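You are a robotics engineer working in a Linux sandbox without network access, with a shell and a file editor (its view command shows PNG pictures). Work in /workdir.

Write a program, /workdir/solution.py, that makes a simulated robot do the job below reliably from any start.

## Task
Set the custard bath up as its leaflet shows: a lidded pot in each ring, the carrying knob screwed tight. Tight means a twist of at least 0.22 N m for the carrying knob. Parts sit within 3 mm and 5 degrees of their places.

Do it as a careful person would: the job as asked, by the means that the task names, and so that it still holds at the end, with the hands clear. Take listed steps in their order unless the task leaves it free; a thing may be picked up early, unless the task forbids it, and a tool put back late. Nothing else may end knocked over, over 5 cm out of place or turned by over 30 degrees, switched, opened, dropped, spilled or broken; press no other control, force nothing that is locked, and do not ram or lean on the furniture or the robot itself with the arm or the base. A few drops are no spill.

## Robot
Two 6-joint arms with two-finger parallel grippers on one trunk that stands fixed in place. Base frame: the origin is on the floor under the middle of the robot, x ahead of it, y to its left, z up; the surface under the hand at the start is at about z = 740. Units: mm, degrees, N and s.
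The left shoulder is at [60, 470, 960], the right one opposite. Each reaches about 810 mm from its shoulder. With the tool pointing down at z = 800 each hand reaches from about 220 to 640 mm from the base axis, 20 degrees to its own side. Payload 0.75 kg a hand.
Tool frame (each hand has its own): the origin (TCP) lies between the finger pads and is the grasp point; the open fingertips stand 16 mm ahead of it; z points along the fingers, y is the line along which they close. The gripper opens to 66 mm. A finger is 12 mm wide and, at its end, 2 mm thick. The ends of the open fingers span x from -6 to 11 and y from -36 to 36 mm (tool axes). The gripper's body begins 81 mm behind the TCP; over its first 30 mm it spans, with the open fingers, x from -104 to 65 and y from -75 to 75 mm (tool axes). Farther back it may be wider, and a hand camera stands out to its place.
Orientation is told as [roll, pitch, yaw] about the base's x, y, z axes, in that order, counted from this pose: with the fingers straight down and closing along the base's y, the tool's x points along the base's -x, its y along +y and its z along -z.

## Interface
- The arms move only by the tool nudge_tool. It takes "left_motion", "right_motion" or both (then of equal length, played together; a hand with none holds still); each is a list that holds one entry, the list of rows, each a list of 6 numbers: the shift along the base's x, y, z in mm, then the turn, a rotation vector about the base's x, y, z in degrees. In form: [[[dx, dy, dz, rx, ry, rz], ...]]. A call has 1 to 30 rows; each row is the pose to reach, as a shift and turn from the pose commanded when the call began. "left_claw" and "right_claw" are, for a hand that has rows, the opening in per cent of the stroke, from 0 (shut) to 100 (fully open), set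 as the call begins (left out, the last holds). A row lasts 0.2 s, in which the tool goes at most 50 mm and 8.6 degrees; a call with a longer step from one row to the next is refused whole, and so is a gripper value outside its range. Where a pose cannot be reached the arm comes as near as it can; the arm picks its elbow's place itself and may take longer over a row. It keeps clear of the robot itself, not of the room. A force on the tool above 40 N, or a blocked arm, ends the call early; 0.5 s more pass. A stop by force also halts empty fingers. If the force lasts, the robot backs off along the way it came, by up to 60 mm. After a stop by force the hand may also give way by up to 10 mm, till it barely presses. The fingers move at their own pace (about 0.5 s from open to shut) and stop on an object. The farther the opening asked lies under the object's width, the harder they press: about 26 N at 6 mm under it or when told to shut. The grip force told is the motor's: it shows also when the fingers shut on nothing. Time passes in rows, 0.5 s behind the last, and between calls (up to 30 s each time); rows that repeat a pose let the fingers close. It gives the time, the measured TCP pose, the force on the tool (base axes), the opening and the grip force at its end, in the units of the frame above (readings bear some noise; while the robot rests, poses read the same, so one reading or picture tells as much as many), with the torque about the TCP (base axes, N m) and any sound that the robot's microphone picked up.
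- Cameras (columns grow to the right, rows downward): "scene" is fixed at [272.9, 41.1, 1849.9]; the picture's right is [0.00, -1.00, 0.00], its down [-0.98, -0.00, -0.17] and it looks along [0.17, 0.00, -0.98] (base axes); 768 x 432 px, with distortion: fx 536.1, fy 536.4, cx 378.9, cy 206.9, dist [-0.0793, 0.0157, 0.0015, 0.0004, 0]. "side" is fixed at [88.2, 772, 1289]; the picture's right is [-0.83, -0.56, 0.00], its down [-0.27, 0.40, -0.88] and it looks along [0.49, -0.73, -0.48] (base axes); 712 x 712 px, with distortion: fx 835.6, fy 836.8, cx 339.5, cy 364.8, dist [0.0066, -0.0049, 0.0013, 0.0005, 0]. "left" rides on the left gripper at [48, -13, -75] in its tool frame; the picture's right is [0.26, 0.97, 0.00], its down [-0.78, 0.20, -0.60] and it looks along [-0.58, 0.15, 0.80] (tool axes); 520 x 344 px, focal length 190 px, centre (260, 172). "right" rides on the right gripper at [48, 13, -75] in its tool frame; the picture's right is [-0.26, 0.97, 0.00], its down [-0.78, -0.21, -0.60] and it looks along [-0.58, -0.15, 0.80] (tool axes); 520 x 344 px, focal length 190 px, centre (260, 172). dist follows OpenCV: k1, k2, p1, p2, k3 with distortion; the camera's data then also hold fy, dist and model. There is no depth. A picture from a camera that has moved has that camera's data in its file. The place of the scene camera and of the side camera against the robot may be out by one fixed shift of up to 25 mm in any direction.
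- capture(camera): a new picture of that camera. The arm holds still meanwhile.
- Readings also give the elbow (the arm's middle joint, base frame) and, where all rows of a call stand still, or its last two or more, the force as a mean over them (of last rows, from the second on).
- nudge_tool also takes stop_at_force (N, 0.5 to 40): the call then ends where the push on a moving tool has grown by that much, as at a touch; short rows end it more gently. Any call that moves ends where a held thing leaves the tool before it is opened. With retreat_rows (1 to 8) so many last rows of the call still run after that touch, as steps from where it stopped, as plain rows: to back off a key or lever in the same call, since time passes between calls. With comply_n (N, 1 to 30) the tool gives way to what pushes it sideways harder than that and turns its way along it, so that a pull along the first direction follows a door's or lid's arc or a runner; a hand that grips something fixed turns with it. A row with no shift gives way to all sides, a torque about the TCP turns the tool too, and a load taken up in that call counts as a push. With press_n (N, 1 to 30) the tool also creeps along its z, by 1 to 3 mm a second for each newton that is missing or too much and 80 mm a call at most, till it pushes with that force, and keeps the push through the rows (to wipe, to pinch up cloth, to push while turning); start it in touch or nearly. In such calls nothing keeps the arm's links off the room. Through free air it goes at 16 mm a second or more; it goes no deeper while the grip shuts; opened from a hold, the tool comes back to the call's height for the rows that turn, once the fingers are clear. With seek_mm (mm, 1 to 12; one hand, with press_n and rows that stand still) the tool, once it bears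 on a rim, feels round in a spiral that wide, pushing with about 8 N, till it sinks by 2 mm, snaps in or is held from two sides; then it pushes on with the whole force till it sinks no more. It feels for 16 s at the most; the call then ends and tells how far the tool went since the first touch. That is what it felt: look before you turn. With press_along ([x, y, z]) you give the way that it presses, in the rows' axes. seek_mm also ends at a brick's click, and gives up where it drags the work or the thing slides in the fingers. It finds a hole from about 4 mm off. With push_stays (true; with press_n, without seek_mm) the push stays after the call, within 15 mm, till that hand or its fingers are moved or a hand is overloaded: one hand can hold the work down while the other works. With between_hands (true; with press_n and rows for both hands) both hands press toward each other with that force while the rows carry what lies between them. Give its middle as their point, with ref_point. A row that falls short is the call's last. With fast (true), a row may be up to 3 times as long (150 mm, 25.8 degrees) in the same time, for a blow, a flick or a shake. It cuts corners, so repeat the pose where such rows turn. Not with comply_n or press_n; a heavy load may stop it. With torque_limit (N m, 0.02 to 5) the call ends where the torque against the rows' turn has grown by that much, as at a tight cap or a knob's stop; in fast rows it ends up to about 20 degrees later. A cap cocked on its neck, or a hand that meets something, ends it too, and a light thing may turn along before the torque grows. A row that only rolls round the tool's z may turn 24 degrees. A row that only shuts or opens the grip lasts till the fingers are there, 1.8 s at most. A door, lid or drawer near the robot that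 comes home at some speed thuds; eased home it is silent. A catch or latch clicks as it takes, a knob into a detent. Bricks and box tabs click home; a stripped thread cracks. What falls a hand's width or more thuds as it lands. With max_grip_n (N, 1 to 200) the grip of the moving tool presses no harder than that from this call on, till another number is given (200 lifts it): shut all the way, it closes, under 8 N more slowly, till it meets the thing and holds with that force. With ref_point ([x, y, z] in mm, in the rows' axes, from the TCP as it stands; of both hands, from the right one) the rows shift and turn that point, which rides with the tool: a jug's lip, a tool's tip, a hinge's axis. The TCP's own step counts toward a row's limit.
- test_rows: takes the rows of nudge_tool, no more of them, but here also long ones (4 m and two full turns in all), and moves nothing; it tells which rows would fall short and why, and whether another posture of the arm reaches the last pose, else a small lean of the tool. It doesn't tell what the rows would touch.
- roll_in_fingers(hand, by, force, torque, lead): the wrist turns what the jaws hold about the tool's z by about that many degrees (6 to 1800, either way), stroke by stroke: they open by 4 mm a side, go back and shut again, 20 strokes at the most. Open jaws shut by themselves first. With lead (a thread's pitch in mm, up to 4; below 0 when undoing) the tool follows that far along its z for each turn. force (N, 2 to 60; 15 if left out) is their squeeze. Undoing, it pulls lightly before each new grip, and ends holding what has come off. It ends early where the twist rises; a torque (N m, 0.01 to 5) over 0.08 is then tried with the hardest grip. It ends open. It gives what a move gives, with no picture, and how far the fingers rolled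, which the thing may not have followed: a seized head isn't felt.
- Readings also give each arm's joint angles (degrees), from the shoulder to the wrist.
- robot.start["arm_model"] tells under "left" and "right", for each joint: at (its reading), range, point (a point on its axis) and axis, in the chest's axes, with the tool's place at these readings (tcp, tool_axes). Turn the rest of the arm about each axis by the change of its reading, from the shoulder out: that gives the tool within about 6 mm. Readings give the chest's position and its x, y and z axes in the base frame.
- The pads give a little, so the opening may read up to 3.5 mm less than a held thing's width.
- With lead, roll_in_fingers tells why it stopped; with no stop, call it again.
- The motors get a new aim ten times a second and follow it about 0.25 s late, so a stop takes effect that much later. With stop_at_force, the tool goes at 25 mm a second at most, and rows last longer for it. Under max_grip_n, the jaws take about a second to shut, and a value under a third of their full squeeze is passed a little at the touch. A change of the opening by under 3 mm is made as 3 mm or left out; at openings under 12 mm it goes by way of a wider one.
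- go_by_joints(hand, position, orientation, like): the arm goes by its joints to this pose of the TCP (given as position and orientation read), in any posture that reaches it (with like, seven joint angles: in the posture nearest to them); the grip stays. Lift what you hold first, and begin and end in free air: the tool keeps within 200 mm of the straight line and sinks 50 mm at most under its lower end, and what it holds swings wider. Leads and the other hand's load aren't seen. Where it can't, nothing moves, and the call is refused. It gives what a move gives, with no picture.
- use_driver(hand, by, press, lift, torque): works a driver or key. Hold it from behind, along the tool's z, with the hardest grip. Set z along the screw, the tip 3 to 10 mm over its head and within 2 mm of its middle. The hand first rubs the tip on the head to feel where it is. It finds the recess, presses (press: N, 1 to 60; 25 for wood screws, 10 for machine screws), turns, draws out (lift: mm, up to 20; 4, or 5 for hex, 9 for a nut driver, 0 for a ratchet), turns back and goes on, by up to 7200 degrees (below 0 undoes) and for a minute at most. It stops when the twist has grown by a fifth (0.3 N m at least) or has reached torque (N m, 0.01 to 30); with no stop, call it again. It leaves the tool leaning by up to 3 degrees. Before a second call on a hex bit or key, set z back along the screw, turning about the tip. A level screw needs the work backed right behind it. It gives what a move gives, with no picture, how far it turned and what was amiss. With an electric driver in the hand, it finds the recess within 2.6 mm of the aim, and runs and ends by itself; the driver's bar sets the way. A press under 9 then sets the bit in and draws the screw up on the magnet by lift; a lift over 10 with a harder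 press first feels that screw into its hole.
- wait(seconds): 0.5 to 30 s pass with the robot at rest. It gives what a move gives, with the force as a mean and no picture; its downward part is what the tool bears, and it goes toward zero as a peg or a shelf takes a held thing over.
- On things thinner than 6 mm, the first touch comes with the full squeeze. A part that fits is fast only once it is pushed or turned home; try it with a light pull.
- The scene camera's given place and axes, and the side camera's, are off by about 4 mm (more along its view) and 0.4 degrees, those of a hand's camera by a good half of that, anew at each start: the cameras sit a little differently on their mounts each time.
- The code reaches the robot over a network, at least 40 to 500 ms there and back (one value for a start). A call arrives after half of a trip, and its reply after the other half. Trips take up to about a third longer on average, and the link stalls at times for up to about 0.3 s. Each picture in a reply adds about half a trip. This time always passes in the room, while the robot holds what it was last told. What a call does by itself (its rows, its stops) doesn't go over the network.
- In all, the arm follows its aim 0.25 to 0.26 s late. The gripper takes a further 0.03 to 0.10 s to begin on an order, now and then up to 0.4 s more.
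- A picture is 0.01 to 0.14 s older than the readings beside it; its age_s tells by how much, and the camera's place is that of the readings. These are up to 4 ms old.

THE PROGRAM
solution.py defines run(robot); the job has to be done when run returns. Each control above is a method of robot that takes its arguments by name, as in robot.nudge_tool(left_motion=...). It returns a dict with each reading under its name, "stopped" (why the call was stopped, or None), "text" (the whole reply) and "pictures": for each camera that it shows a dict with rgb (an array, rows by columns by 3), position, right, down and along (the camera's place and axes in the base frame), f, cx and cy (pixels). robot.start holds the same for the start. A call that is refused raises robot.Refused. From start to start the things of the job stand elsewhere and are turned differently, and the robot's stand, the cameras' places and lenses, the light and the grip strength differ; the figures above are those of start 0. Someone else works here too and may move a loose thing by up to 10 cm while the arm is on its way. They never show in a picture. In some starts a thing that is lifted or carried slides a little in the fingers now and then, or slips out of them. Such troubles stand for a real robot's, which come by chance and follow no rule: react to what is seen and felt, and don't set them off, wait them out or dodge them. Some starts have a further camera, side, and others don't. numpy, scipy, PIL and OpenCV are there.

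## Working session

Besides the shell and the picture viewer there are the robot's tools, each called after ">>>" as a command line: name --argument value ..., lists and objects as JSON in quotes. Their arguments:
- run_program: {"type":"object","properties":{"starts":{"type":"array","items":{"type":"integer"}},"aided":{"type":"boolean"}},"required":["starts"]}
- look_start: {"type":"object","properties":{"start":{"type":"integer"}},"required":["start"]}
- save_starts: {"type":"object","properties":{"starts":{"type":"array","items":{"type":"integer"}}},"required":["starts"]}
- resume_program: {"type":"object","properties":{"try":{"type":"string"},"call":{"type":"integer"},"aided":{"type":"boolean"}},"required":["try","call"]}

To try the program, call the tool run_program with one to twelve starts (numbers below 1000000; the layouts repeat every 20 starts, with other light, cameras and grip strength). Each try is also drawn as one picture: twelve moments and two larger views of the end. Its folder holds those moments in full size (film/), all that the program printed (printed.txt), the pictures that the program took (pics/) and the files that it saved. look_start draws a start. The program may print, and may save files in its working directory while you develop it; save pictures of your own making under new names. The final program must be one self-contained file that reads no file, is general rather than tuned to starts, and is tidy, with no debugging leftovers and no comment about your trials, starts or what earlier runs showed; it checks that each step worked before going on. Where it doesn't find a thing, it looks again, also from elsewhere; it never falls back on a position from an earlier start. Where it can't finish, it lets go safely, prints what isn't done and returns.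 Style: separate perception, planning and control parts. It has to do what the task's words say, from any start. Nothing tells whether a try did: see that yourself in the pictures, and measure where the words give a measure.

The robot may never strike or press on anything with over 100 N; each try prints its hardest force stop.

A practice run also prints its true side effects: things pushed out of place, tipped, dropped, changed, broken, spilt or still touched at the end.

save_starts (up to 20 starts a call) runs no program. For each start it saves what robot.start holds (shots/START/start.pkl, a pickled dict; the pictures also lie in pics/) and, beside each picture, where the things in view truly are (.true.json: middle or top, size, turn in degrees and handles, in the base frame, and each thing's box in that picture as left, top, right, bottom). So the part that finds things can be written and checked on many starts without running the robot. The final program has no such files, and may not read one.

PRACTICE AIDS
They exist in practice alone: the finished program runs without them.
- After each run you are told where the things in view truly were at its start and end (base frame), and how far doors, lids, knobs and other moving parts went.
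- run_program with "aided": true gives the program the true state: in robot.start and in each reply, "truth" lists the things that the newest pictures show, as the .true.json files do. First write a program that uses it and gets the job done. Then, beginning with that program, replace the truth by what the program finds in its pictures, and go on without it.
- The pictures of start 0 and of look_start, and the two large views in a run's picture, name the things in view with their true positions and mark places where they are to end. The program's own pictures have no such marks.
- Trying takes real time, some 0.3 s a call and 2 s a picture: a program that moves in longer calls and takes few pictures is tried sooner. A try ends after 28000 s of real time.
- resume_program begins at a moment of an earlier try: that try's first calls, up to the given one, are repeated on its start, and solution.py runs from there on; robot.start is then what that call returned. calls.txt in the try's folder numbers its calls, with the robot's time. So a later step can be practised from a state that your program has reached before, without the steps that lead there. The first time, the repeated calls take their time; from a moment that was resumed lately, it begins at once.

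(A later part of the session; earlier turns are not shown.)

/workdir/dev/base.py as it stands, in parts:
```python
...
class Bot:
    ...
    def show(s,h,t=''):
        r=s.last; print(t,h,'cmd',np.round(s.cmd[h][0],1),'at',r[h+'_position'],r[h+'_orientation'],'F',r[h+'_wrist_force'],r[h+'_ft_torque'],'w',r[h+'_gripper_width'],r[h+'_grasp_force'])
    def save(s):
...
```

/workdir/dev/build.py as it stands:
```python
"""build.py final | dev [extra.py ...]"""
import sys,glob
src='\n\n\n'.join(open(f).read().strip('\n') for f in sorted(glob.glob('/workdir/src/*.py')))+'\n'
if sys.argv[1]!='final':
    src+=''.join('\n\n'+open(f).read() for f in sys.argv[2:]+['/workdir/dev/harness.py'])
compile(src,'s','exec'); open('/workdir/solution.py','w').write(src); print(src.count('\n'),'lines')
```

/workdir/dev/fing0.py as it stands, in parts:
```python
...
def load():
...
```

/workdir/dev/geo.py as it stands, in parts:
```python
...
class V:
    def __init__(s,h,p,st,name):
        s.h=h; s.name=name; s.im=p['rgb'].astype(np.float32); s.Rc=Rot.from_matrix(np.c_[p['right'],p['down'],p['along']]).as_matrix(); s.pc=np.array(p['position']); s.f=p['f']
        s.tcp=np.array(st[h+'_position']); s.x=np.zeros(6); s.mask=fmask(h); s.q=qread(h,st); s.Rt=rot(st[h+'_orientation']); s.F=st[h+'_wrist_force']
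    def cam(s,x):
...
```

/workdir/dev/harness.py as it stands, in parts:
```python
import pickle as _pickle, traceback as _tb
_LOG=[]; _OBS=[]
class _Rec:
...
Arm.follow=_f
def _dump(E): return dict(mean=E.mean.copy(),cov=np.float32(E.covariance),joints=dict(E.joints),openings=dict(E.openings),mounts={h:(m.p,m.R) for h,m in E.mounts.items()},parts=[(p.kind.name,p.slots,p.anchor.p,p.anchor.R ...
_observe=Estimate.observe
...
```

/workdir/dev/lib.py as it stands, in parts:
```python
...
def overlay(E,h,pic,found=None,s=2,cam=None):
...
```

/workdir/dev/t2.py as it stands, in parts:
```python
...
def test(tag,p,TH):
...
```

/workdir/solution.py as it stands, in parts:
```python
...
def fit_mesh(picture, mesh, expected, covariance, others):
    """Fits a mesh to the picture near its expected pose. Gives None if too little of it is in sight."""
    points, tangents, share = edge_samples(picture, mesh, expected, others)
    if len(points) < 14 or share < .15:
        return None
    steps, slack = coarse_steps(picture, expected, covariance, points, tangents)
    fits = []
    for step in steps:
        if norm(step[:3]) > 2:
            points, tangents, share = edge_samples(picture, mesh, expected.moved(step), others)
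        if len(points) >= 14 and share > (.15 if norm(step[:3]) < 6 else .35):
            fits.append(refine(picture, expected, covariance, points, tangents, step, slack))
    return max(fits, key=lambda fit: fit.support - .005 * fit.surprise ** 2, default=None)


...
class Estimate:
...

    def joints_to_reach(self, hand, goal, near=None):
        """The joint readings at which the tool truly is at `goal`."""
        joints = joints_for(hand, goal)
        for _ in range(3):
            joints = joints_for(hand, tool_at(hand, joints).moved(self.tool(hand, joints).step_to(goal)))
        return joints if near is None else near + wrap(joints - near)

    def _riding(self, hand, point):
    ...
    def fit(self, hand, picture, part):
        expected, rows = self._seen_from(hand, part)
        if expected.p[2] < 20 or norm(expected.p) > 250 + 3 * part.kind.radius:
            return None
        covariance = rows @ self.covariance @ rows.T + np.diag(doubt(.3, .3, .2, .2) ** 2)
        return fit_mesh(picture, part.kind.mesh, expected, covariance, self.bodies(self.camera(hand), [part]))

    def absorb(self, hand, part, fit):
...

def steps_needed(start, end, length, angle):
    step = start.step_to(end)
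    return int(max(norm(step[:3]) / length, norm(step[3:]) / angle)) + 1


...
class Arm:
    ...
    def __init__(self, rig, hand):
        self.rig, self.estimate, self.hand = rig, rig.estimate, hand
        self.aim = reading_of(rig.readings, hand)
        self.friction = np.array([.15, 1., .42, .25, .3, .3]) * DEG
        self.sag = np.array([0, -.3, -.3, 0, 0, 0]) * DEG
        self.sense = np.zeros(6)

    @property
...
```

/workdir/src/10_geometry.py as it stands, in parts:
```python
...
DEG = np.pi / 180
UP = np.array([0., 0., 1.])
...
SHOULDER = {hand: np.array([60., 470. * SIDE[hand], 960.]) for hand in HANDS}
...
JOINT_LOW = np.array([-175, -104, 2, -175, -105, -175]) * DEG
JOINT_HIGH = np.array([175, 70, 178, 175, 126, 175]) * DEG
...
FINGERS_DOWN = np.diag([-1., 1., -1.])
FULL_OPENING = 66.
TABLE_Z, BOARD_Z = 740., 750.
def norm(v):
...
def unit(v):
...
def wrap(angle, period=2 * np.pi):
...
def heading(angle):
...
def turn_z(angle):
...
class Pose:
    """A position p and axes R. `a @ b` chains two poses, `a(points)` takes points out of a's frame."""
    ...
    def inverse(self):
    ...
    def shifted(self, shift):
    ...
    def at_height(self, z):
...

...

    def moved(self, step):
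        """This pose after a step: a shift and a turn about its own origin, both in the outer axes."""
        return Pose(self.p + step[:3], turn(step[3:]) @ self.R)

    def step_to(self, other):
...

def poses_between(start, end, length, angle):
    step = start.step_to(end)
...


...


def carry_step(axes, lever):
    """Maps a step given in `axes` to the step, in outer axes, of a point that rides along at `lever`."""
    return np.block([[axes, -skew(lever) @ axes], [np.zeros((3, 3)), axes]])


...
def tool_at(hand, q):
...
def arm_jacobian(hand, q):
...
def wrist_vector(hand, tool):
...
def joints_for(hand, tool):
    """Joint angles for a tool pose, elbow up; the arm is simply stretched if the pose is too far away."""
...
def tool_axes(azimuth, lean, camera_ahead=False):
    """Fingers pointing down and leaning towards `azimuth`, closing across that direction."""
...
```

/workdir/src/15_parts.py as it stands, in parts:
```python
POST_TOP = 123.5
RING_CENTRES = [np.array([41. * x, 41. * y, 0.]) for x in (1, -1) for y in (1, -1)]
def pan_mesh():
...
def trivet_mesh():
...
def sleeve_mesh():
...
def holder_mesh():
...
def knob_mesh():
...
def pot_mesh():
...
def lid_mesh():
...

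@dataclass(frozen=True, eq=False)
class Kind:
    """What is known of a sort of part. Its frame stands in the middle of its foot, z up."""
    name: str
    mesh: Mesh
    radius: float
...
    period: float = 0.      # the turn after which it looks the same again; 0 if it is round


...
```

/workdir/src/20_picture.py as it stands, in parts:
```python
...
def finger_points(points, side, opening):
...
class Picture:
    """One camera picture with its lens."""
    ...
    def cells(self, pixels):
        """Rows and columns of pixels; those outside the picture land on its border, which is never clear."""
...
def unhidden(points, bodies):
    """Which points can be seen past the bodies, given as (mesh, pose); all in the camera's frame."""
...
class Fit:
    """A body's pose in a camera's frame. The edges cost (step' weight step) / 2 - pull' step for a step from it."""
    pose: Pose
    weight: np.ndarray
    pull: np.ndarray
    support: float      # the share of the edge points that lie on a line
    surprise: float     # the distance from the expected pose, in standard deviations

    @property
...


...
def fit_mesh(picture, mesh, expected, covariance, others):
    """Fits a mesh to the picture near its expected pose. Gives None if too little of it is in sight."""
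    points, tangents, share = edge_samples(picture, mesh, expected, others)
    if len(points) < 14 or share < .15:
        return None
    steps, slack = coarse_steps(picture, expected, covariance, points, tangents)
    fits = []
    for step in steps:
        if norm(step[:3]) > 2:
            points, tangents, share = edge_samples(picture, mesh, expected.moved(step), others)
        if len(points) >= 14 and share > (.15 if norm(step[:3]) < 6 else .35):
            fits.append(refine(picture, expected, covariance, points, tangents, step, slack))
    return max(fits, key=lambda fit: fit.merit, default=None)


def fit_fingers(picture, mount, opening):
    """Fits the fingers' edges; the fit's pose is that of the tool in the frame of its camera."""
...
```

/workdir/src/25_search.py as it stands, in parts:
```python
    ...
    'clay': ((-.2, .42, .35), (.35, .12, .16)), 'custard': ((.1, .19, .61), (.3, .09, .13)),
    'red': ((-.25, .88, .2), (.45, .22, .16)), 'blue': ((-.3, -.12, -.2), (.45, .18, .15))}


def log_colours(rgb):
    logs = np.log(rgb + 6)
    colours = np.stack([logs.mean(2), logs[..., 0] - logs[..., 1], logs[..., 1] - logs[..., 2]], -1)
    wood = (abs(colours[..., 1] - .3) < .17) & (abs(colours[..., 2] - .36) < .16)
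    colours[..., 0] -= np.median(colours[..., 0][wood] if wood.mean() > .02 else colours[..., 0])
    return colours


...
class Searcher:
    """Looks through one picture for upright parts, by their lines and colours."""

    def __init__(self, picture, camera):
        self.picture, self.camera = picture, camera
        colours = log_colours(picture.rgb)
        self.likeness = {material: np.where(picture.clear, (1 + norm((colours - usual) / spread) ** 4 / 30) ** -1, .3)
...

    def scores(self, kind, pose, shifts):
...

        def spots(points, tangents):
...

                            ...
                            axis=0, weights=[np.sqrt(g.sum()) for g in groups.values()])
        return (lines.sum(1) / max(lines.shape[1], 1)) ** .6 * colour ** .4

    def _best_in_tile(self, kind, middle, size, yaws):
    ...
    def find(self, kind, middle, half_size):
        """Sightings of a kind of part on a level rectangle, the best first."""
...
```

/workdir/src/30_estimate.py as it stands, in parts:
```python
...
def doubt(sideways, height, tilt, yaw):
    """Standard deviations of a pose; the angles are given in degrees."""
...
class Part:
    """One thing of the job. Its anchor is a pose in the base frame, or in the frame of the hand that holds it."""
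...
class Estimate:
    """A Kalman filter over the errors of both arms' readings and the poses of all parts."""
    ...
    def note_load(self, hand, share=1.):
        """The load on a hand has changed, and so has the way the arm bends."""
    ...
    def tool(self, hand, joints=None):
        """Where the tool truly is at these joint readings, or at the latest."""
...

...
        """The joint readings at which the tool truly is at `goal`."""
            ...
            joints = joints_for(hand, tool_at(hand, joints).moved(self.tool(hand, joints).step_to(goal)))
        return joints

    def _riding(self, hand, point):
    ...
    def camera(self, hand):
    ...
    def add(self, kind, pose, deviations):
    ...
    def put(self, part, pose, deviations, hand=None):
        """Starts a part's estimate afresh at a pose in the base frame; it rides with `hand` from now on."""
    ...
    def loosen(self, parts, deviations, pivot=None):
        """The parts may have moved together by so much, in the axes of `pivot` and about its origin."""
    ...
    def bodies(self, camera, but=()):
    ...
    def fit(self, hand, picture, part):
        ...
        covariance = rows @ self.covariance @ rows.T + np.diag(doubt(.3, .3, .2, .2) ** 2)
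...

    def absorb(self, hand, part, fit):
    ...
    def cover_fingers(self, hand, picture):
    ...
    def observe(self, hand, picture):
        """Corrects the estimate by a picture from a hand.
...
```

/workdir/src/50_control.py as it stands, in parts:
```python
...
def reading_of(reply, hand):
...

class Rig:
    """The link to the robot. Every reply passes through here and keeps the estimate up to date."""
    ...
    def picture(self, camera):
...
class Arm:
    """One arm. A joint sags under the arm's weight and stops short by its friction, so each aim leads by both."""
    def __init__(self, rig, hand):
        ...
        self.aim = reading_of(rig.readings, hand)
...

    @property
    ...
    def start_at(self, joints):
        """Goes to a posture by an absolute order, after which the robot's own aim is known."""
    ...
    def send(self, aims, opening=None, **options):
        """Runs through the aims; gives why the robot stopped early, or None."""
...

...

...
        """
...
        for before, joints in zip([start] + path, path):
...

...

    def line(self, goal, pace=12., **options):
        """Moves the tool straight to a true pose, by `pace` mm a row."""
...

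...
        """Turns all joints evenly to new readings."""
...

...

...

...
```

```bash
cd /workdir
python - <<'E'
s=open('src/50_control.py').read()
s=s.replace('''        self.friction = np.array([.15, 1., .42, .25, .3, .3]) * DEG
        self.sag = np.array([0, -.3, -.3, 0, 0, 0]) * DEG
        self.sense = np.zeros(6)
''','''        self.friction = np.array([.14, .78, .35, .15, .18, .15]) * DEG
        self.sag = np.array([0, -1.05, -.45, 0, -.07, 0]) * DEG
''')
s=s[:s.index('    def follow(')]+'''    def follow(self, path, free=True, **options):
        """Moves through a path of joint readings and ends with slack joints, which then don't creep.

        A move through free air also improves the figures for sag and friction.
        """
        start, aims, sense = self.joints, [], np.zeros(6)
        for before, joints in zip([start] + path, path):
            sense = np.clip(sense + (joints - before) / (.05 * DEG), -1, 1)
            aims.append(joints + self.sag + sense * self.friction)
        aims = np.clip(aims + [aims[-1], path[-1] + self.sag], JOINT_LOW, JOINT_HIGH)
        stopped = self.send([tool_at(self.hand, joints) for joints in aims], **options)
        if free and not stopped:
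            short = np.clip(path[-1] - self.joints, -DEG, DEG) * (abs(sense) == 1)
            self.sag += .3 * short
            self.friction = np.maximum(self.friction + .12 * short * sense, 0)
        return stopped

    def through(self, poses, **options):
        """Moves the tool through true poses, one a row."""
        return self.follow([self.estimate.joints_to_reach(self.hand, pose) for pose in poses], **options)

    def line(self, goal, pace=12., **options):
        """Moves the tool straight to a true pose, by `pace` mm a row."""
        return self.through(poses_between(self.tool, goal, pace, 5 * DEG), **options)

    def swing(self, joints, pace=30.):
        """Turns all joints evenly to new readings."""
        count = int(np.max(abs(joints - self.joints) * JOINT_LEVERS) / pace) + 2
        return self.follow([self.joints + (joints - self.joints) * share for share in eased(count)])

    def fine_step(self, point, target):
        """The turns of waist, shoulder and wrist alone that take a point riding with the tool to a target."""
        moving = [0, 1, 4]
        rates = (carry_step(np.eye(3), point - self.tool.p) @ arm_jacobian(self.hand, self.joints))[:3]
        step = np.zeros(6)
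        step[moving] = np.linalg.solve(rates[:, moving], target - point)
        return step, abs(step) * norm(rates.T)

    def line_up(self, point, target, tolerance):
        """Corrects waist and wrist until the shoulder alone would take a point of the tool frame to the target.

        Each joint that moves adds its own scatter, so those that are near enough are left alone.
        """
        for _ in range(8):
            step, lengths = self.fine_step(self.tool(point), target)
            step[lengths < tolerance] = step[1] = 0
            if not step.any():
                return
            self.follow([self.joints + .85 * step])

    def dip(self, point, target, **options):
        """Turns the shoulder alone, to bring a point of the tool frame down to the target."""
        step, _ = self.fine_step(self.tool(point), target)
        return self.follow([self.joints + step * np.eye(6)[1] * share for share in (.3, .6, .85, 1)], **options)

    def slacken(self):
        """Stops pressing on whatever the tool touches."""
        return self.send([tool_at(self.hand, self.joints + self.sag)] * 2)

    def set_fingers(self, opening, **options):
        self.send([self.aim] * 4, opening, **options)
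        return self.opening
'''
a=s.index('def steps_needed'); b=s.index('class Rig')
s=s[:a]+s[b:]
open('src/50_control.py','w').write(s)
s=open('src/10_geometry.py').read()
s=s.replace('''def carry_step(''','''def poses_between(start, end, length, angle):
    step = start.step_to(end)
    count = int(max(norm(step[:3]) / length, norm(step[3:]) / angle)) + 1
    return [start.moved(step * (i + 1) / count) for i in range(count)]


def eased(count):
    """Shares from 0 (left out) to 1 that begin and end gently."""
    return (1 - np.cos(np.arange(1, count + 1) / count * np.pi)) / 2


def carry_step(''',1)
s=s.replace('''FINGERS_DOWN =''','''JOINT_LEVERS = np.array([550, 450, 400, 250, 250, 250])
FINGERS_DOWN =''',1)
s=s.replace('''    def moved(self, step):''','''    def upright(self):
        return Pose(self.p, turn_z(self.yaw))

    def moved(self, step):''',1)
open('src/10_geometry.py','w').write(s)
s=open('src/30_estimate.py').read()
s=s.replace("def joints_to_reach(self, hand, goal, near=None):","def joints_to_reach(self, hand, goal):").replace("        return joints if near is None else near + wrap(joints - near)\n","        return joints\n")
s=s.replace('''        return fit_mesh(picture, part.kind.mesh, expected, covariance, self.bodies(self.camera(hand), [part]))
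''','''        others = self.bodies(self.camera(hand), [part])
        axis = expected.R[:, 2]
        yaws = int(min(2 * np.sqrt(axis @ covariance[3:, 3:] @ axis), part.kind.period / 2) / (7 * DEG))
        fits = [fit_mesh(picture, part.kind.mesh, expected @ Pose(R=turn_z(7 * DEG * k)), covariance, others)
                for k in range(-yaws, yaws + 1)]
        return max(filter(None, fits), key=lambda fit: fit.merit, default=None)
''')
open('src/30_estimate.py','w').write(s)
s=open('src/20_picture.py').read()
s=s.replace('''in standard deviations
''','''in standard deviations

    @property
    def merit(self):
        return self.support - .005 * self.surprise ** 2
''').replace("key=lambda fit: fit.support - .005 * fit.surprise ** 2, default","key=lambda fit: fit.merit, default")
open('src/20_picture.py','w').write(s)
s=open('src/15_parts.py').read()
s=s[:s.index('@dataclass')]+'''@dataclass(frozen=True, eq=False)
class Kind:
    """What is known of a sort of part. Its frame stands in the middle of its foot, z up."""
    name: str
    mesh: Mesh
    radius: float
    grip_height: float
    grip_width: float
    columns: tuple          # the room it takes, as upright tubes: (x, y, inner radius, outer radius, top)
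    period: float = 0.      # the turn after which it looks the same again; 0 if it is round


PAN = Kind('pan', pan_mesh(), 106, 92, 12,
           ((0, 0, 98, 106, 42), (0, 0, 0, 8, POST_TOP), (108, 0, 0, 33, 41), (-108, 0, 0, 33, 41)), np.pi)
TRIVET = Kind('trivet', trivet_mesh(), 91, 21, 27, ((0, 0, 0, 91, 10), (0, 0, 0, 14, 27)))
SLEEVE = Kind('sleeve', sleeve_mesh(), 14.5, 11, 29, ((0, 0, 0, 14.5, 15),))
HOLDER = Kind('holder', holder_mesh(), 92, 52, 21, ((0, 0, 0, 88, 3), (0, 0, 0, 15, 66)), np.pi / 2)
KNOB = Kind('knob', knob_mesh(), 19, 20, 36, ((0, 0, 0, 19, 29),), np.pi / 4)
POT = Kind('pot', pot_mesh(), 26, 47, 51, ((0, 0, 0, 26, 58),))
LID = Kind('lid', lid_mesh(), 27, 25, 16.5, ((0, 0, 0, 27, 12), (0, 0, 0, 9, 30)))
STOCK = {PAN: 1, TRIVET: 1, LID: 4, SLEEVE: 1, POT: 4, KNOB: 1, HOLDER: 1}
'''
open('src/15_parts.py','w').write(s)
E
cat > dev/t.py <<'E'
from t2 import *
for n in (1,8,12,14):
    s,L=pickle.load(open(f'runs/007_start{n}/log.pkl','rb')); e=L[2]['reply']; test(n,e['pictures']['scene'],json.load(open(f'shots/{n}/pics/000_scene.true.json'))['things'])
print(str(e['truth'])[:400])
E
python dev/t.py; python dev/mont.py dev/a.png 2 1 $(for n in 1 8 12 14; do ls runs/007_start$n/pics/*scene.png | tail -1; done)
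```

```text
1 5.2s pan 81/51 y-1 | tri 88/69 | sle 84/47 | hol 56/55 y-1 | kno 89/66 y15 | pot 86 86 82 82/63 | lid 93 91 91 90/68
8 4.1s pan 74/51 y2 | tri 83/59 | sle 86/54 | hol 48/54 y44 | kno 85/69 y20 | pot 79 76 72 72/66 | lid 92 91 90 90/65
12 3.8s pan 84/46 y1 | tri 80/70 | sle 83/49 | hol 52/55 y-4 | kno 90/71 y22 | pot 83 82 80 77/58 | lid 90 89 88 86/64
14 3.7s pan 87/50 y0 | tri 79/69 | sle 89/56 | hol 57/55 y-2 | kno 91/67 y-13 | pot 79 77 74 72/64 | lid 93 92 92 91/65
[{'name': 'water bath pan', 'centre': [557.0, -17.0, 802.0], 'size': [270.0, 212.0, 124.0], 'yaw': -88.0, 'tilt': 0, 'foot_top_z': [740.0, 863.0]}, {'name': 'perforated steel trivet', 'centre': [601.0, 348.0, 764.0], 'size': [182.0, 182.0, 27.0], 'yaw': -99.0, 'tilt': 0, 'foot_top_z': [750.0, 777.0]}, {'name': 'spacer sleeve', 'centre': [615.0, 199.0, 757.0], 'size': [29.0, 29.0, 15.0], 'yaw': -99
```

View /workdir/dev/a.png

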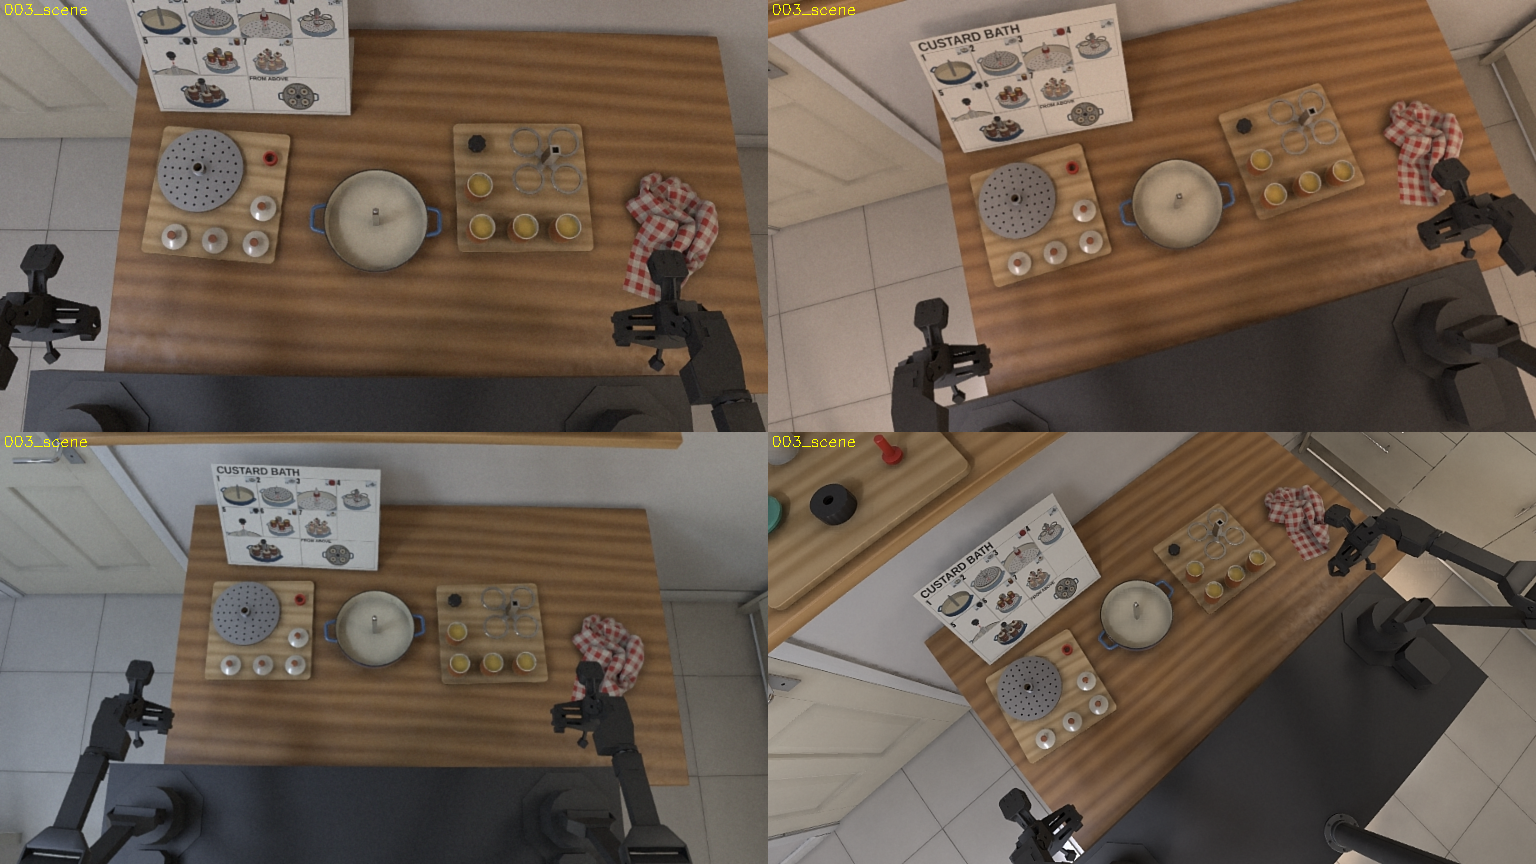

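```bash
cd /workdir; python - <<'E'
s=open('src/25_search.py').read()
s=s.replace("""'blue': ((-.3, -.12, -.2), (.45, .18, .15))}""","""'blue': ((-.3, -.12, -.2), (.45, .18, .15)),
    'wood': ((0, .23, .31), (.4, .07, .07))}""")
s=s.replace('''    def __init__(self, picture, camera):
        self.picture, self.camera = picture, camera
''','''    def __init__(self, picture, camera):
        self.picture, self.camera = picture, camera
''')
s=s.replace('''        return (lines.sum(1) / max(lines.shape[1], 1)) ** .6 * colour ** .4
''','''        ground = SPREAD_ON_DISC * (kind.radius + 14)
        ground = ground[unhidden(seen(ground), [(kind.mesh, seen)])]
        bare = self.likeness['wood'][self.picture.cells(spots(ground, ground)[0])].sum(1) / max(len(ground), 1)
        return (lines.sum(1) / max(lines.shape[1], 1)) ** .6 * colour ** .4 * (.3 + .7 * bare) ** (len(ground) / 100)
''')
s=s.replace('''

def log_colours''','''
SPREAD_ON_DISC = np.array([heading(2.4 * i) * np.sqrt(i / 80) for i in range(1, 81)])


def log_colours''')
open('src/25_search.py','w').write(s)
E
python dev/t.py | head -4; python dev/t2.py | cut -c1-150 | sed -n '1~2p'
```

```text
1 6.7s pan 80/48 y-1 | tri 86/64 | sle 78/34 | hol 53/36 y-1 | kno 88/59 y15 | pot 85 82 81 80/62 | lid 89 88 87 85/46
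8 5.6s pan 71/46 y2 | tri 82/56 | sle 76/42 | hol 43/35 y0 | kno 81/58 y20 | pot 75 68 68 65/64 | lid 90 89 89 87/47
12 5.1s pan 81/44 y1 | tri 74/62 | sle 69/35 | hol 48/41 y2 | kno 86/55 y22 | pot 80 79 78 75/55 | lid 77 76 73 69/48
14 4.6s pan 85/48 y0 | tri 77/63 | sle 81/46 | hol 54/37 y-2 | kno 90/52 y-13 | pot 79 75 72 71/62 | lid 90 89 89 85/45
0 6.5s pan 72/44 y-2 | tri 84/61 | sle 80/35 | hol 46/34 y0 | kno 90/69 y20 | pot 82 76 51/57 | lid 89 87 86 72/43
2 7.0s pan 66/47 y1 | tri 80/54 | sle 69/35 | hol 36/35 y2 | kno 89/54 y-11 | pot 80 78 69 68/53 | lid 79 75 75 59/46
4 5.1s pan 58/45 y2 | tri 72/51 | sle 79 33/35 | hol 59/35 y3 | kno 89/77 y-22 | pot 75 73 73 70/60 | lid 91 89 89 89/50
6 4.9s pan 81/45 y1 | tri 90/65 | sle 81/48 | hol 71/39 y0 | kno 88/57 y-17 | pot 81 78 69 67/64 | lid 90 90 90 87/51
8 5.6s pan 64/46 y2 | tri 82/52 | sle 75/36 | hol /35 y44 | kno 82/46 y20 | pot 70 67 43/65 | lid 90 90 89 89/45
10 4.7s pan 76/50 y-2 | tri 88/65 | sle 76/40 | hol 51/42 y0 | kno 92/53 y20 | pot 83 82 81 80/58 | lid 80 74 66/49
12 5.1s pan 67/46 y5 | tri 73/64 | sle 67/37 | hol /35 y-4 | kno 85/51 y18 | pot 78 73 67 49/50 | lid 71 67 65/46
14 4.8s pan 78/48 y0 | tri 77/66 | sle 81/38 | hol 44/39 y2 | kno 90/68 y-13 | pot 75 73/60 | lid 87 87 86 86/45
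16 4.5s pan 77/46 y0 | tri 76/62 | sle 73/40 | hol 65/42 y-1 | kno 90/79 y0 | pot 82 82 74 73/53 | lid 79 76 73 70/54
18 5.4s pan 74/50 y2 | tri 83/68 | sle 72/36 | hol 60/40 y2 | kno 90/62 y-15 | pot 82/55 | lid 76 70 70 69/47
```

```bash
cd /workdir; cat > src/40_planning.py <<'E'
# ======================================================================================================
# Planning: grips, postures and paths
# ======================================================================================================

PAD = np.array([3., 0., 9.])        # the middle of the fingers' ends, in the tool frame
LONGEST_REACH = 584.                # from shoulder to wrist; nearer to full stretch the force reading runs wild
TRAVEL_Z = 925.
BODY_POINTS = np.array(
    [(x, y, z) for x in (-27, 0, 27) for y in range(-75, 76, 15) for z in (-81, -111)]
    + [(x, y, z) for x, z in ((65, -81), (48, -93)) for y in (-26, -13, 0, 13, 26)]
    + [(x, y, z) for x, z in ((-104, -96), (-85, -103), (-60, -112), (-120, -130)) for y in (-24, 0, 24)], float)
FINGER_OUTLINE = np.array([np.add(tip, np.subtract(root, tip) * share) for share in np.linspace(0, 1, 8)
                           for tip, root in (((8.4, 1, 16), (26, 6, -51)), ((8.4, 2, 16), (22, 25, -43)),
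                                             ((-1.7, 1, 16), (-27, 7, -58)), ((-1.7, 2, 16), (-22, 25, -43)))])


class Trouble(Exception):
    """A step didn't work out."""


def rest_joints(hand):
    return joints_for(hand, Pose(SHOULDER[hand] + (200, 0, -10), FINGERS_DOWN))


def finger_outline(opening):
    return np.concatenate([finger_points(FINGER_OUTLINE, side, opening) for side in (1, -1)])


def foot_outline(kind):
    return np.array([heading(a) * r for r in np.linspace(kind.radius, 0, int(kind.radius / 15) + 2)
                     for a in np.linspace(0, 2 * np.pi, int(r / 2) + 2)])


def approach_opening(kind):
    return min(kind.grip_width + 22, FULL_OPENING)


class Obstacles:
    """The room that some parts take, as upright tubes."""

    def __init__(self, kinds_and_poses):
        self.tubes = np.array([np.r_[pose((x, y, top)), inner, outer] for kind, pose in kinds_and_poses
                               for x, y, inner, outer, top in kind.columns]).reshape(-1, 5)

    @classmethod
    def of(cls, estimate, but=()):
        return cls([(part.kind, estimate.pose(part)) for part in estimate.parts if part not in but])

    def _offsets(self, points):
        """For each point and tube: how far beside it and how far above it the point lies."""
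        away = norm(points[:, None, :2] - self.tubes[:, :2])
        return np.maximum(away - self.tubes[:, 4], self.tubes[:, 3] - away), points[:, 2:] - self.tubes[:, 2]

    def gap(self, points):
        return np.maximum(*self._offsets(points)).min(initial=100)

    def lift_needed(self, points, beside, above):
        aside, height = self._offsets(points)
        return np.where(aside < beside, above - height, -np.inf).max(initial=-np.inf)


def room_gap(points):
    """How far points stay from the table, the robot's own stand and the leaflet at the back."""
    x, _, z = points.T
    return np.min([z - TABLE_Z, np.maximum(x - 180, z - 835), 705 + .4 * (z - TABLE_Z) - x])


def posture_cost(hand, tool):
    joints, reach = joints_for(hand, tool), norm(wrist_vector(hand, tool))
    margin = np.minimum(joints - JOINT_LOW, JOINT_HIGH - joints).min()
    if reach > LONGEST_REACH or margin < 10 * DEG or joints[4] < 18 * DEG:
        return np.inf
    return ((max(reach - 545, 0) / 30) ** 2 + (max(25 * DEG - margin, 0) / (15 * DEG)) ** 2
            + (max(35 * DEG - joints[4], 0) / (15 * DEG)) ** 2 + (joints[3] / (70 * DEG)) ** 2 + .02 * joints[5] ** 2)


def crowding_cost(gap):
    return np.inf if gap < 2 else (max(16 - gap, 0) / 7) ** 2


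@dataclass(frozen=True)
class Style:
    """A way to hold an upright part."""
    hand: str
    lean: float
    camera_ahead: bool
    pad: tuple = tuple(PAD)

    def tool(self, kind, pose, azimuth):
        axes = tool_axes(azimuth, self.lean, self.camera_ahead)
        return Pose(pose.p + UP * kind.grip_height - axes @ self.pad, axes)

    def best_azimuth(self, kind, pose, obstacles, rise, opening):
        """The cost and azimuth of the best tool pose on a part at `pose` that is to go up and down by `rise`."""
        square = kind in (PAN, HOLDER)
        itself, fingers, choices = Obstacles([(kind, pose)]), finger_outline(opening), [(np.inf, 0.)]
        for azimuth in square * pose.yaw + np.arange(0, 360, 90 if square else 10) * DEG:
            tool = self.tool(kind, pose, azimuth)
            cost = (posture_cost(self.hand, tool) + posture_cost(self.hand, tool.shifted(UP * rise))) / 2
            if cost < np.inf:
                body = tool(BODY_POINTS)
                gap = min(obstacles.gap(body), itself.gap(body), room_gap(body), obstacles.gap(tool(fingers)) + 1)
                choices.append((cost + crowding_cost(gap), azimuth))
        return min(choices)


def styles_for(kind):
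    """The ways to hold a kind of part, each with a cost that grows as its camera sees less of the work."""
    best_lean, ahead = {PAN: (40, True), TRIVET: (30, True), SLEEVE: (30, True)}.get(kind, (0, False))
    return [(Style(hand, lean * DEG, side), ((lean - best_lean) / 20) ** 2 + .8 * (side != ahead))
            for hand in HANDS for lean in range(0, 61 if kind is PAN else 46, 5) for side in (False, True)
            if lean or not side]


def choose_grip(kind, start, end, rise, obstacles, styles=None):
    """The style and azimuth in which to take a part at `start` so that it can be let down by `rise` to `end`."""
    choices = []
    for style, cost in styles or styles_for(kind):
        taking, azimuth = style.best_azimuth(kind, start, obstacles, min(rise + 40, 80), approach_opening(kind))
        if taking < np.inf:
            leaving, _ = style.best_azimuth(kind, end, obstacles, rise, kind.grip_width + 12)
            choices.append((cost + taking + leaving, style, azimuth))
    cost, style, azimuth = min(choices, key=lambda choice: choice[0], default=(np.inf, None, None))
    if cost == np.inf:
        raise Trouble(f'no hand can take the {kind.name} and bring it to its place')
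    return style, azimuth


def raised(hand, joints, z):
    """The posture with the shoulder turned back until the tool is at least that high."""
    joints = joints.copy()
    while tool_at(hand, joints).p[2] < z:
        joints[1] -= .25 * DEG
    return joints


def travel_postures(hand, start, end, obstacles):
    """Postures by which an empty hand gets from one posture to another, over everything on the table."""
    points = np.r_[BODY_POINTS, finger_outline(FULL_OPENING)]
    for z in range(780, 1060, 20):
        first, last = raised(hand, start, z), raised(hand, end, z)
        swept = np.concatenate([tool_at(hand, first + (last - first) * s)(points) for s in np.linspace(0, 1, 25)])
        if obstacles.gap(swept) > 24 and room_gap(swept) > 10:
            break
    return [first, last, end]


def carry_path(hand, kind, grip, start, end, obstacles):
    """Tool poses that take a held part from one pose to another, upright and no higher than it has to go."""
    points = np.r_[foot_outline(kind), grip.inverse(np.r_[BODY_POINTS, finger_outline(kind.grip_width)])]
    way = (end.p - start.p) * (1, 1, 0)
    aside = np.cross(UP, unit(way))
    choices = []
    for extra, bow, late in itertools.product((0, 1, -1), (0, 50, -50, 100, -100), (1, 3)):
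        spin = wrap(end.yaw - start.yaw) + extra * 2 * np.pi
        shares = np.linspace(0, 1, int(max((norm(way) + late * abs(bow)) / 14, abs(spin) / (6 * DEG))) + 3)
        stations = [Pose(start.p + way * s + aside * bow * np.sin(np.pi * s ** late), turn_z(start.yaw + spin * s))
                    for s in shares]
        rolls = np.array([joints_for(hand, pose @ grip.inverse)[5] for pose in stations])
        if abs(np.diff(rolls)).max() > 1 or abs(rolls).max() > JOINT_HIGH[5] - 3 * DEG:
            continue
        needs = np.array([max(pose.p[2] + obstacles.lift_needed(pose(points), 12, 15), BOARD_Z + 20)
                          for pose in stations])
        needs[0], needs[-1] = max(needs[0], start.p[2]), max(needs[-1], end.p[2])
        heights = np.minimum(np.maximum.accumulate(needs), np.maximum.accumulate(needs[::-1])[::-1])
        apart = abs(np.subtract.outer(np.arange(len(shares)), np.arange(len(shares))))
        heights = (heights - 12 * np.maximum(apart - 1, 0)).max(1)
        tools = [pose.at_height(z) @ grip.inverse for pose, z in zip(stations, heights)]
        if all(norm(wrist_vector(hand, t)) < LONGEST_REACH + 8 and room_gap(t(BODY_POINTS)) > 0 for t in tools):
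            choices.append((heights.max() + len(tools), tools))
    if not choices:
        raise Trouble(f'there is no way to carry the {kind.name}')
    tools = [start @ grip.inverse] + min(choices, key=lambda choice: choice[0])[1] + [end @ grip.inverse]
    return [pose for a, b in zip(tools, tools[1:]) for pose in poses_between(a, b, 20, 7 * DEG)]


def work_spot(pan_pose, obstacles):
    """A place between the arms, where both reach all of the pan, that it can be slid to."""
    outline = np.array([(x, y, 0) + heading(a) * outer for x, y, _, outer, _ in PAN.columns
                        for a in np.linspace(0, 2 * np.pi, 40)])
    choices = []
    for x, y in itertools.product((315, 330, 345), range(-60, 41, 20)):
        spot = Pose((x, y, TABLE_Z), pan_pose.R)
        swept = np.concatenate([pose(outline) for pose in poses_between(pan_pose, spot, 15, 1)])
        choices.append((norm(spot.p[:2] - (315, -20)) + 6 * max(20 - obstacles.gap(swept), 0), spot))
    return min(choices, key=lambda choice: choice[0])[1]
E
cat > src/60_job.py <<'E'
# ======================================================================================================
# The job
# ======================================================================================================

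TABLE_MIDDLE, TABLE_HALF = np.array([470., 0., 0.]), (230, 540)
LEAST_SCORE = {PAN: .55, TRIVET: .6, LID: .57, SLEEVE: .55, POT: .56, KNOB: .65, HOLDER: .3}


@dataclass
class Seat:
    """Where a part belongs: at an offset from another part. It has to go down by `depth` from its first touch."""
    base: Part
    offset: tuple
    depth: float


class Job:
    def __init__(self, robot):
        self.estimate = Estimate()
        self.rig = Rig(robot, self.estimate)
        self.arms = {hand: Arm(self.rig, hand) for hand in HANDS}

    def parts(self, kind):
        return [part for part in self.estimate.parts if part.kind is kind]

    @property
    def pan(self):
        return self.parts(PAN)[0]

    def bath(self):
        return [part for part in self.estimate.parts if part.fitted]

    def seat_pose(self, seat):
        return self.estimate.pose(seat.base).upright() @ Pose(seat.offset)

    def prepare(self):
        for hand, arm in self.arms.items():
            arm.start_at(rest_joints(hand))
            picture = self.rig.picture(hand)
            fit = fit_fingers(picture, reading_of(self.rig.readings, hand).inverse @ picture.given_pose, arm.opening)
            self.estimate.mounts[hand] = fit.pose.inverse
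        picture = self.rig.picture('scene')
        searcher = Searcher(picture, picture.given_pose)
        for kind, count in STOCK.items():
            z = TABLE_Z if kind is PAN else BOARD_Z
            free = [s for s in searcher.find(kind, TABLE_MIDDLE + UP * z, TABLE_HALF)
                    if all(norm(s.pose.p - self.estimate.pose(p).p) > .7 * (kind.radius + p.kind.radius)
                           for p in self.estimate.parts)]
            print(kind.name, [round(s.score, 2) for s in free[:count + 1]])
            for s in free[:count]:
                self.estimate.add(kind, s.pose, doubt(4, .3, .1, {PAN: 4, HOLDER: 5, KNOB: 15}.get(kind, 0)))
        self.estimate.loosen(self.estimate.parts, doubt(14, 0, 0, .5))
        self.pan.fitted = True

    def look(self, arm):
        return self.estimate.observe(arm.hand, self.rig.picture(arm.hand))

    def travel(self, arm, joints):
        for other in self.arms.values():
            if other is not arm and abs(other.joints - rest_joints(other.hand)).max() > 10 * DEG:
                self.swing_over(other, rest_joints(other.hand))
        self.swing_over(arm, joints)

    def swing_over(self, arm, joints):
        for posture in travel_postures(arm.hand, arm.joints, joints, Obstacles.of(self.estimate)):
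            if abs(posture - arm.joints).max() > 1.5 * DEG:
                arm.swing(posture)

    def take(self, part, end, rise, styles=None):
        kind, estimate = part.kind, self.estimate
        style, azimuth = choose_grip(kind, estimate.pose(part), end, rise, Obstacles.of(estimate, [part]), styles)
        print('take', kind.name, style.hand, round(style.lean / DEG), style.camera_ahead, round(azimuth / DEG))
        arm = self.arms[style.hand]
        yaw = estimate.pose(part).yaw

        def goal():
            pose = estimate.pose(part)
            return style.tool(kind, pose, azimuth + (wrap(pose.yaw - yaw) if kind in (PAN, HOLDER) else 0))

        top = max(column[4] for column in kind.columns) - kind.grip_height + 8
        above = estimate.joints_to_reach(arm.hand, goal().shifted(UP * (top + 20)))
        self.travel(arm, raised(arm.hand, above, goal().p[2] + top + 65))
        self.look(arm)
        arm.line(goal().shifted(UP * (top + 15)), opening=approach_opening(kind))
        if not self.look(arm).get(part):
            raise Trouble(f'the {kind.name} is not where it was')
        arm.line(goal().shifted(UP * 6), 8)
        self.look(arm)
        arm.line_up(style.pad, goal()(style.pad), .6)
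        arm.dip(style.pad, goal()(style.pad))
        self.look(arm)
        print('  grip error', goal().inverse(arm.tool.p).round(1))
        width = arm.set_fingers(0)
        pose = estimate.pose(part)
        across = arm.tool.R[:, 1]
        pose = pose.shifted(across * (across @ (arm.tool.p - pose(UP * kind.grip_height))))
        estimate.put(part, pose, doubt(1, 1, 1.5, 1.5), arm.hand)
        print('  width', width, self.rig.readings[arm.hand + '_grasp_force'])
        return arm, style

    def look_holding(self, arm, part, share=1.):
        self.estimate.loosen([part], share * doubt(.7, .7, 1.5, .5), Pose(arm.tool(PAD)))
        found = self.look(arm)
        grip = self.estimate.grip(part)
        print('  held', found.get(part), grip(UP * part.kind.grip_height).round(1), (grip.R[:, 2] / DEG).round(1),
              arm.opening, 'at', self.estimate.pose(part).p.round(1), round(self.estimate.pose(part).tilt / DEG, 1))
        return found

    def let_go(self, arm, part):
        arm.slacken()
        pose = self.estimate.pose(part)
        arm.set_fingers(part.kind.grip_width + 14)
        self.estimate.put(part, pose.upright(), doubt(1.5, 2, 2, 2))
        self.estimate.note_load(arm.hand, 2)

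    def slide_pan(self, spot):
        arm, _ = self.take(self.pan, spot, 20)
        for _ in range(3):
            shift = (spot.p - self.estimate.pose(self.pan).p) * (1, 1, 0)
            print('  slide', shift.round(1))
            if norm(shift) > 12:
                arm.line(arm.tool.shifted(shift), free=False)
        self.let_go(arm, self.pan)
        self.estimate.put(self.pan, self.estimate.pose(self.pan).at_height(TABLE_Z), doubt(4, .2, .1, 4))
        self.look(arm)
        arm.line(arm.tool.shifted(UP * 70))
        self.look(arm)
        print('  pan', self.estimate.pose(self.pan).p.round(1), self.estimate.pose(self.pan).yaw / DEG)

    def bring(self, part, seat, styles=None):
        kind, estimate = part.kind, self.estimate
        arm, style = self.take(part, self.seat_pose(seat), seat.depth + 22, styles)
        arm.line(arm.tool.shifted(UP * 22), 6)
        estimate.note_load(arm.hand, 2)
        self.look_holding(arm, part)
        obstacles = Obstacles.of(estimate, [part])
        _, azimuth = style.best_azimuth(kind, self.seat_pose(seat), obstacles, seat.depth + 22, kind.grip_width + 12)
        yaw = (style.tool(kind, Pose(), azimuth) @ estimate.grip(part)).yaw

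        def target(height):
            pose = self.seat_pose(seat)
            return Pose(pose.p + UP * height, turn_z(yaw + (wrap(pose.yaw - yaw, kind.period) if kind is HOLDER else 0)))

        arm.through(carry_path(arm.hand, kind, estimate.grip(part), estimate.pose(part), target(seat.depth + 20), obstacles))
        self.look_holding(arm, part)
        arm.line(target(seat.depth + 7) @ estimate.grip(part).inverse, 5)
        for _ in range(2):
            self.look_holding(arm, part, .3)
            arm.line_up(estimate.grip(part).p, target(seat.depth - 1).p, .5)
        return arm, target

    def fit(self, part, seat):
        estimate = self.estimate
        arm, target = self.bring(part, seat)
        arm.dip(estimate.grip(part).p, target(seat.depth - 5).p, free=False)
        print('  dipped', (estimate.pose(part).p - target(seat.depth - 5).p).round(1))
        for height in [h for h in (seat.depth - 18, seat.depth - 35, 10) if h >= 10] + [-3]:
            arm.line(target(height) @ estimate.grip(part).inverse, 5, free=False)
            print('  down', height, (estimate.pose(part).p - target(height).p).round(1), self.rig.readings[arm.hand + '_wrist_force'])
            estimate.loosen(self.bath(), doubt(1, 0, 0, 1))
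            estimate.note_load(arm.hand)
            self.look_holding(arm, part)
        self.let_go(arm, part)
        part.fitted = True
        arm.line(arm.tool.shifted(UP * 30), 6)
        found = self.look(arm)
        print('  seated', found.get(part), (estimate.pose(part).p - target(0).p).round(1), round(estimate.pose(part).tilt / DEG, 1))
        arm.line(arm.tool.at_height(max(arm.tool.p[2], 895)))


def run(robot):
    job = Job(robot)
    job.prepare()
    job.slide_pan(work_spot(job.estimate.pose(job.pan), Obstacles.of(job.estimate, [job.pan])))
    for kind, z in ((TRIVET, 4), (SLEEVE, 31), (HOLDER, 46)):
        job.fit(job.parts(kind)[0], Seat(job.pan, (0, 0, z), POST_TOP - z))
    for pot, centre in zip(job.parts(POT), RING_CENTRES):
        job.fit(pot, Seat(job.parts(HOLDER)[0], centre - UP * 32.3, 35.3))
    for lid, pot in zip(job.parts(LID), job.parts(POT)):
        job.fit(lid, Seat(pot, (0, 0, 50.7), 7.3))
E
cat >> dev/lib.py <<'E'
KINDS={k.name:k for k in STOCK}
def restore(d):
    E=Estimate(); E.mean=d['mean'].copy(); E.covariance=np.float64(d['cov']); E.joints=dict(d['joints']); E.openings=dict(d['openings']); E.mounts={h:Pose(*m) for h,m in d['mounts'].items()}
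    for n,sl,p,R,h,f in d['parts']:
        q=Part(KINDS[n],sl); q.anchor=Pose(p,R); q.hand=h; q.fitted=f; E.parts.append(q)
    return E
def runlog(n):
    f=sorted(glob.glob(f'/workdir/runs/{n}*/log.pkl'))[-1]; return pickle.load(open(f,'rb'))
E
cat > dev/ov.py <<'E'
"""ov.py run cols scale calls... (a-b ranges): overlays -> dev/a.png"""
from lib import *
s,L=runlog(sys.argv[1]); cols=int(sys.argv[2]); sc=float(sys.argv[3]); ims=[]
for a in sys.argv[4:]:
    a=[int(x) for x in a.split('-')]
    for i in range(a[0],min(a[-1],len(L))+1):
        e=L[i-1]
        if 'obs' not in e: continue
        o=e['obs'][-1]; E=restore(o['before']); E.mean=o['after']; h=e['args']['camera']; pic=Picture(e['reply']['pictures'][h]); E.cover_fingers(h,pic)
        S=max(2,int(sc)); im=overlay(E,h,pic,{E.parts[k]:v for k,v in o['found'].items()},S); im=cv2.resize(im,None,fx=sc/S,fy=sc/S,interpolation=cv2.INTER_AREA)
        cv2.putText(im,str(i),(4,16),0,.55,(0,255,255),2); ims.append(im)
ims+=[0*ims[0]]*(-len(ims)%cols); cv2.imwrite('/workdir/dev/a.png',np.vstack([np.hstack(ims[i:i+cols]) for i in range(0,len(ims),cols)]))
E
python - <<'E'
s=open('/workdir/dev/harness.py').read()
s=s.replace("_LOG=[]; _OBS=[]","""_LOG=[]; _print=print
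np.set_printoptions(precision=1,suppress=True,linewidth=200)
def print(*a): _print(len(_LOG),*a)""").replace("cov=np.float32(E.covariance)","cov=E.covariance.copy()")
open('/workdir/dev/harness.py','w').write(s)
E
python dev/build.py dev; df -h /workdir | tail -1
```

```text
1367 lines
/dev/vda        252G  1.8G   80G   3% /
```

>>> run_program --starts '[0]' --aided true

```text
start 0: the program ran to its end; ended at 20 s after 7 calls; force stops 0; side effects: none; picture: runs/009_start0/film.png
truly, at the start (base frame, mm): water bath pan middle [546.0, -28.0, 802.0], turned -86.0 degrees; perforated steel trivet middle [584.0, 329.0, 764.0], turned -98.0 degrees; spacer sleeve middle [601.0, 181.0, 757.0], turned -98.0 degrees; four-ring pot holder middle [610.0, -385.0, 783.0], turned -90.0 degrees; custard pot middle [540.0, -230.0, 779.0], turned -90.0 degrees; pot lid middle [494.0, 195.0, 765.0], turned -98.0 degrees; custard pot middle [455.0, -230.0, 779.0], turned -90.0 degrees; pot lid middle [420.0, 210.0, 765.0], turned -98.0 degrees; custard pot middle [455.0, -315.0, 779.0], turned -90.0 degrees; pot lid middle [431.0, 294.0, 765.0], turned -98.0 degrees; custard pot middle [455.0, -400.0, 779.0], turned -90.0 degrees; pot lid middle [443.0, 378.0, 765.0], turned -98.0 degrees; carrying knob middle [640.0, -235.0, 764.0], turned -90.0 degrees; pot board middle [555.0, -330.0, 745.0], turned -90.0 degrees; trivet board middle [536.0, 295.0, 745.0], turned -98.0 degrees
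truly, at the end (base frame, mm): water bath pan middle [546.0, -28.0, 802.0], turned -86.0 degrees; perforated steel trivet middle [584.0, 329.0, 764.0], turned -98.0 degrees; spacer sleeve middle [601.0, 181.0, 757.0], turned -98.0 degrees; four-ring pot holder middle [610.0, -385.0, 783.0], turned -90.0 degrees; custard pot middle [540.0, -230.0, 779.0], turned -90.0 degrees; pot lid middle [494.0, 195.0, 765.0], turned -98.0 degrees; custard pot middle [455.0, -230.0, 779.0], turned -90.0 degrees; pot lid middle [420.0, 210.0, 765.0], turned -98.0 degrees; custard pot middle [455.0, -315.0, 779.0], turned -90.0 degrees; pot lid middle [431.0, 294.0, 765.0], turned -98.0 degrees; custard pot middle [455.0, -400.0, 779.0], turned -90.0 degrees; pot lid middle [443.0, 378.0, 765.0], turned -98.0 degrees; carrying knob middle [640.0, -235.0, 764.0], turned -90.0 degrees; pot board middle [555.0, -330.0, 745.0], turned -90.0 degrees; trivet board middle [536.0, 295.0, 745.0], turned -98.0 degrees; bath leaflet middle [821.0, 201.0, 873.0], turned -87.0 degrees
5 pan [np.float64(0.81), np.float64(0.49)]
5 trivet [np.float64(0.84), np.float64(0.41)]
5 lid [np.float64(0.93), np.float64(0.91), np.float64(0.91), np.float64(0.89), np.float64(0.47)]
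5 sleeve [np.float64(0.82), np.float64(0.38)]
5 pot [np.float64(0.86), np.float64(0.82), np.float64(0.79), np.float64(0.75), np.float64(0.45)]
5 knob [np.float64(0.9), np.float64(0.53)]
5 holder [np.float64(0.57)]
5 take pan right 35 True 362
7 Traceback (most recent call last):
  File "solution.py", line 1363, in run
    try: _run(_Rec(robot))
         ~~~~^^^^^^^^^^^^^
  File "solution.py", line 1326, in run
    job.slide_pan(work_spot(job.estimate.pose(job.pan), Obstacles.of(job.estimate, [job.pan])))
    ~~~~~~~~~~~~~^^^^^^^^^^^^^^^^^^^^^^^^^^^^^^^^^^^^^^^^^^^^^^^^^^^^^^^^^^^^^^^^^^^^^^^^^^^^^^
  File "solution.py", line 1269, in slide_pan
    arm, _ = self.take(self.pan, spot, 20)
             ~~~~~~~~~^^^^^^^^^^^^^^^^^^^^
  File "solution.py", line 1234, in take
    self.travel(arm, raised(arm.hand, above, goal().p[2] + top + 65))
    ~~~~~~~~~~~^^^^^^^^^^^^^^^^^^^^^^^^^^^^^^^^^^^^^^^^^^^^^^^^^^^^^^
  File "solution.py", line 1214, in travel
    self.swing_over(arm, joints)
    ~~~~~~~~~~~~~~~^^^^^^^^^^^^^
  File "solution.py", line 1219, in swing_over
    arm.swing(posture)
    ~~~~~~~~~^^^^^^^^^
  File "solution.py", line 1117, in swing
    return self.follow([self.joints + (joints - self.joints) * share for share in eased(count)])
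           ~~~~~~~~~~~^^^^^^^^^^^^^^^^^^^^^^^^^^^^^^^^^^^^^^^^^^^^^^^^^^^^^^^^^^^^^^^^^^^^^^^^^^
  File "solution.py", line 1352, in _f
    if len(_LOG)>n: _LOG[-1]['move']=dict(hand=self.hand,start=q0,path=np.array(path),end=self.joints,aim=joints_for(self.hand,self.aim),sense=self.sense.copy(),held=[p.kind.name for p in self.estimate.parts if p.hand==self.hand])
                                                                                                                                               ^^^^^^^^^^
AttributeError: 'Arm' object has no attribute 'sense'. Did you mean: 'send'?

7 calls 7 pics 3
```

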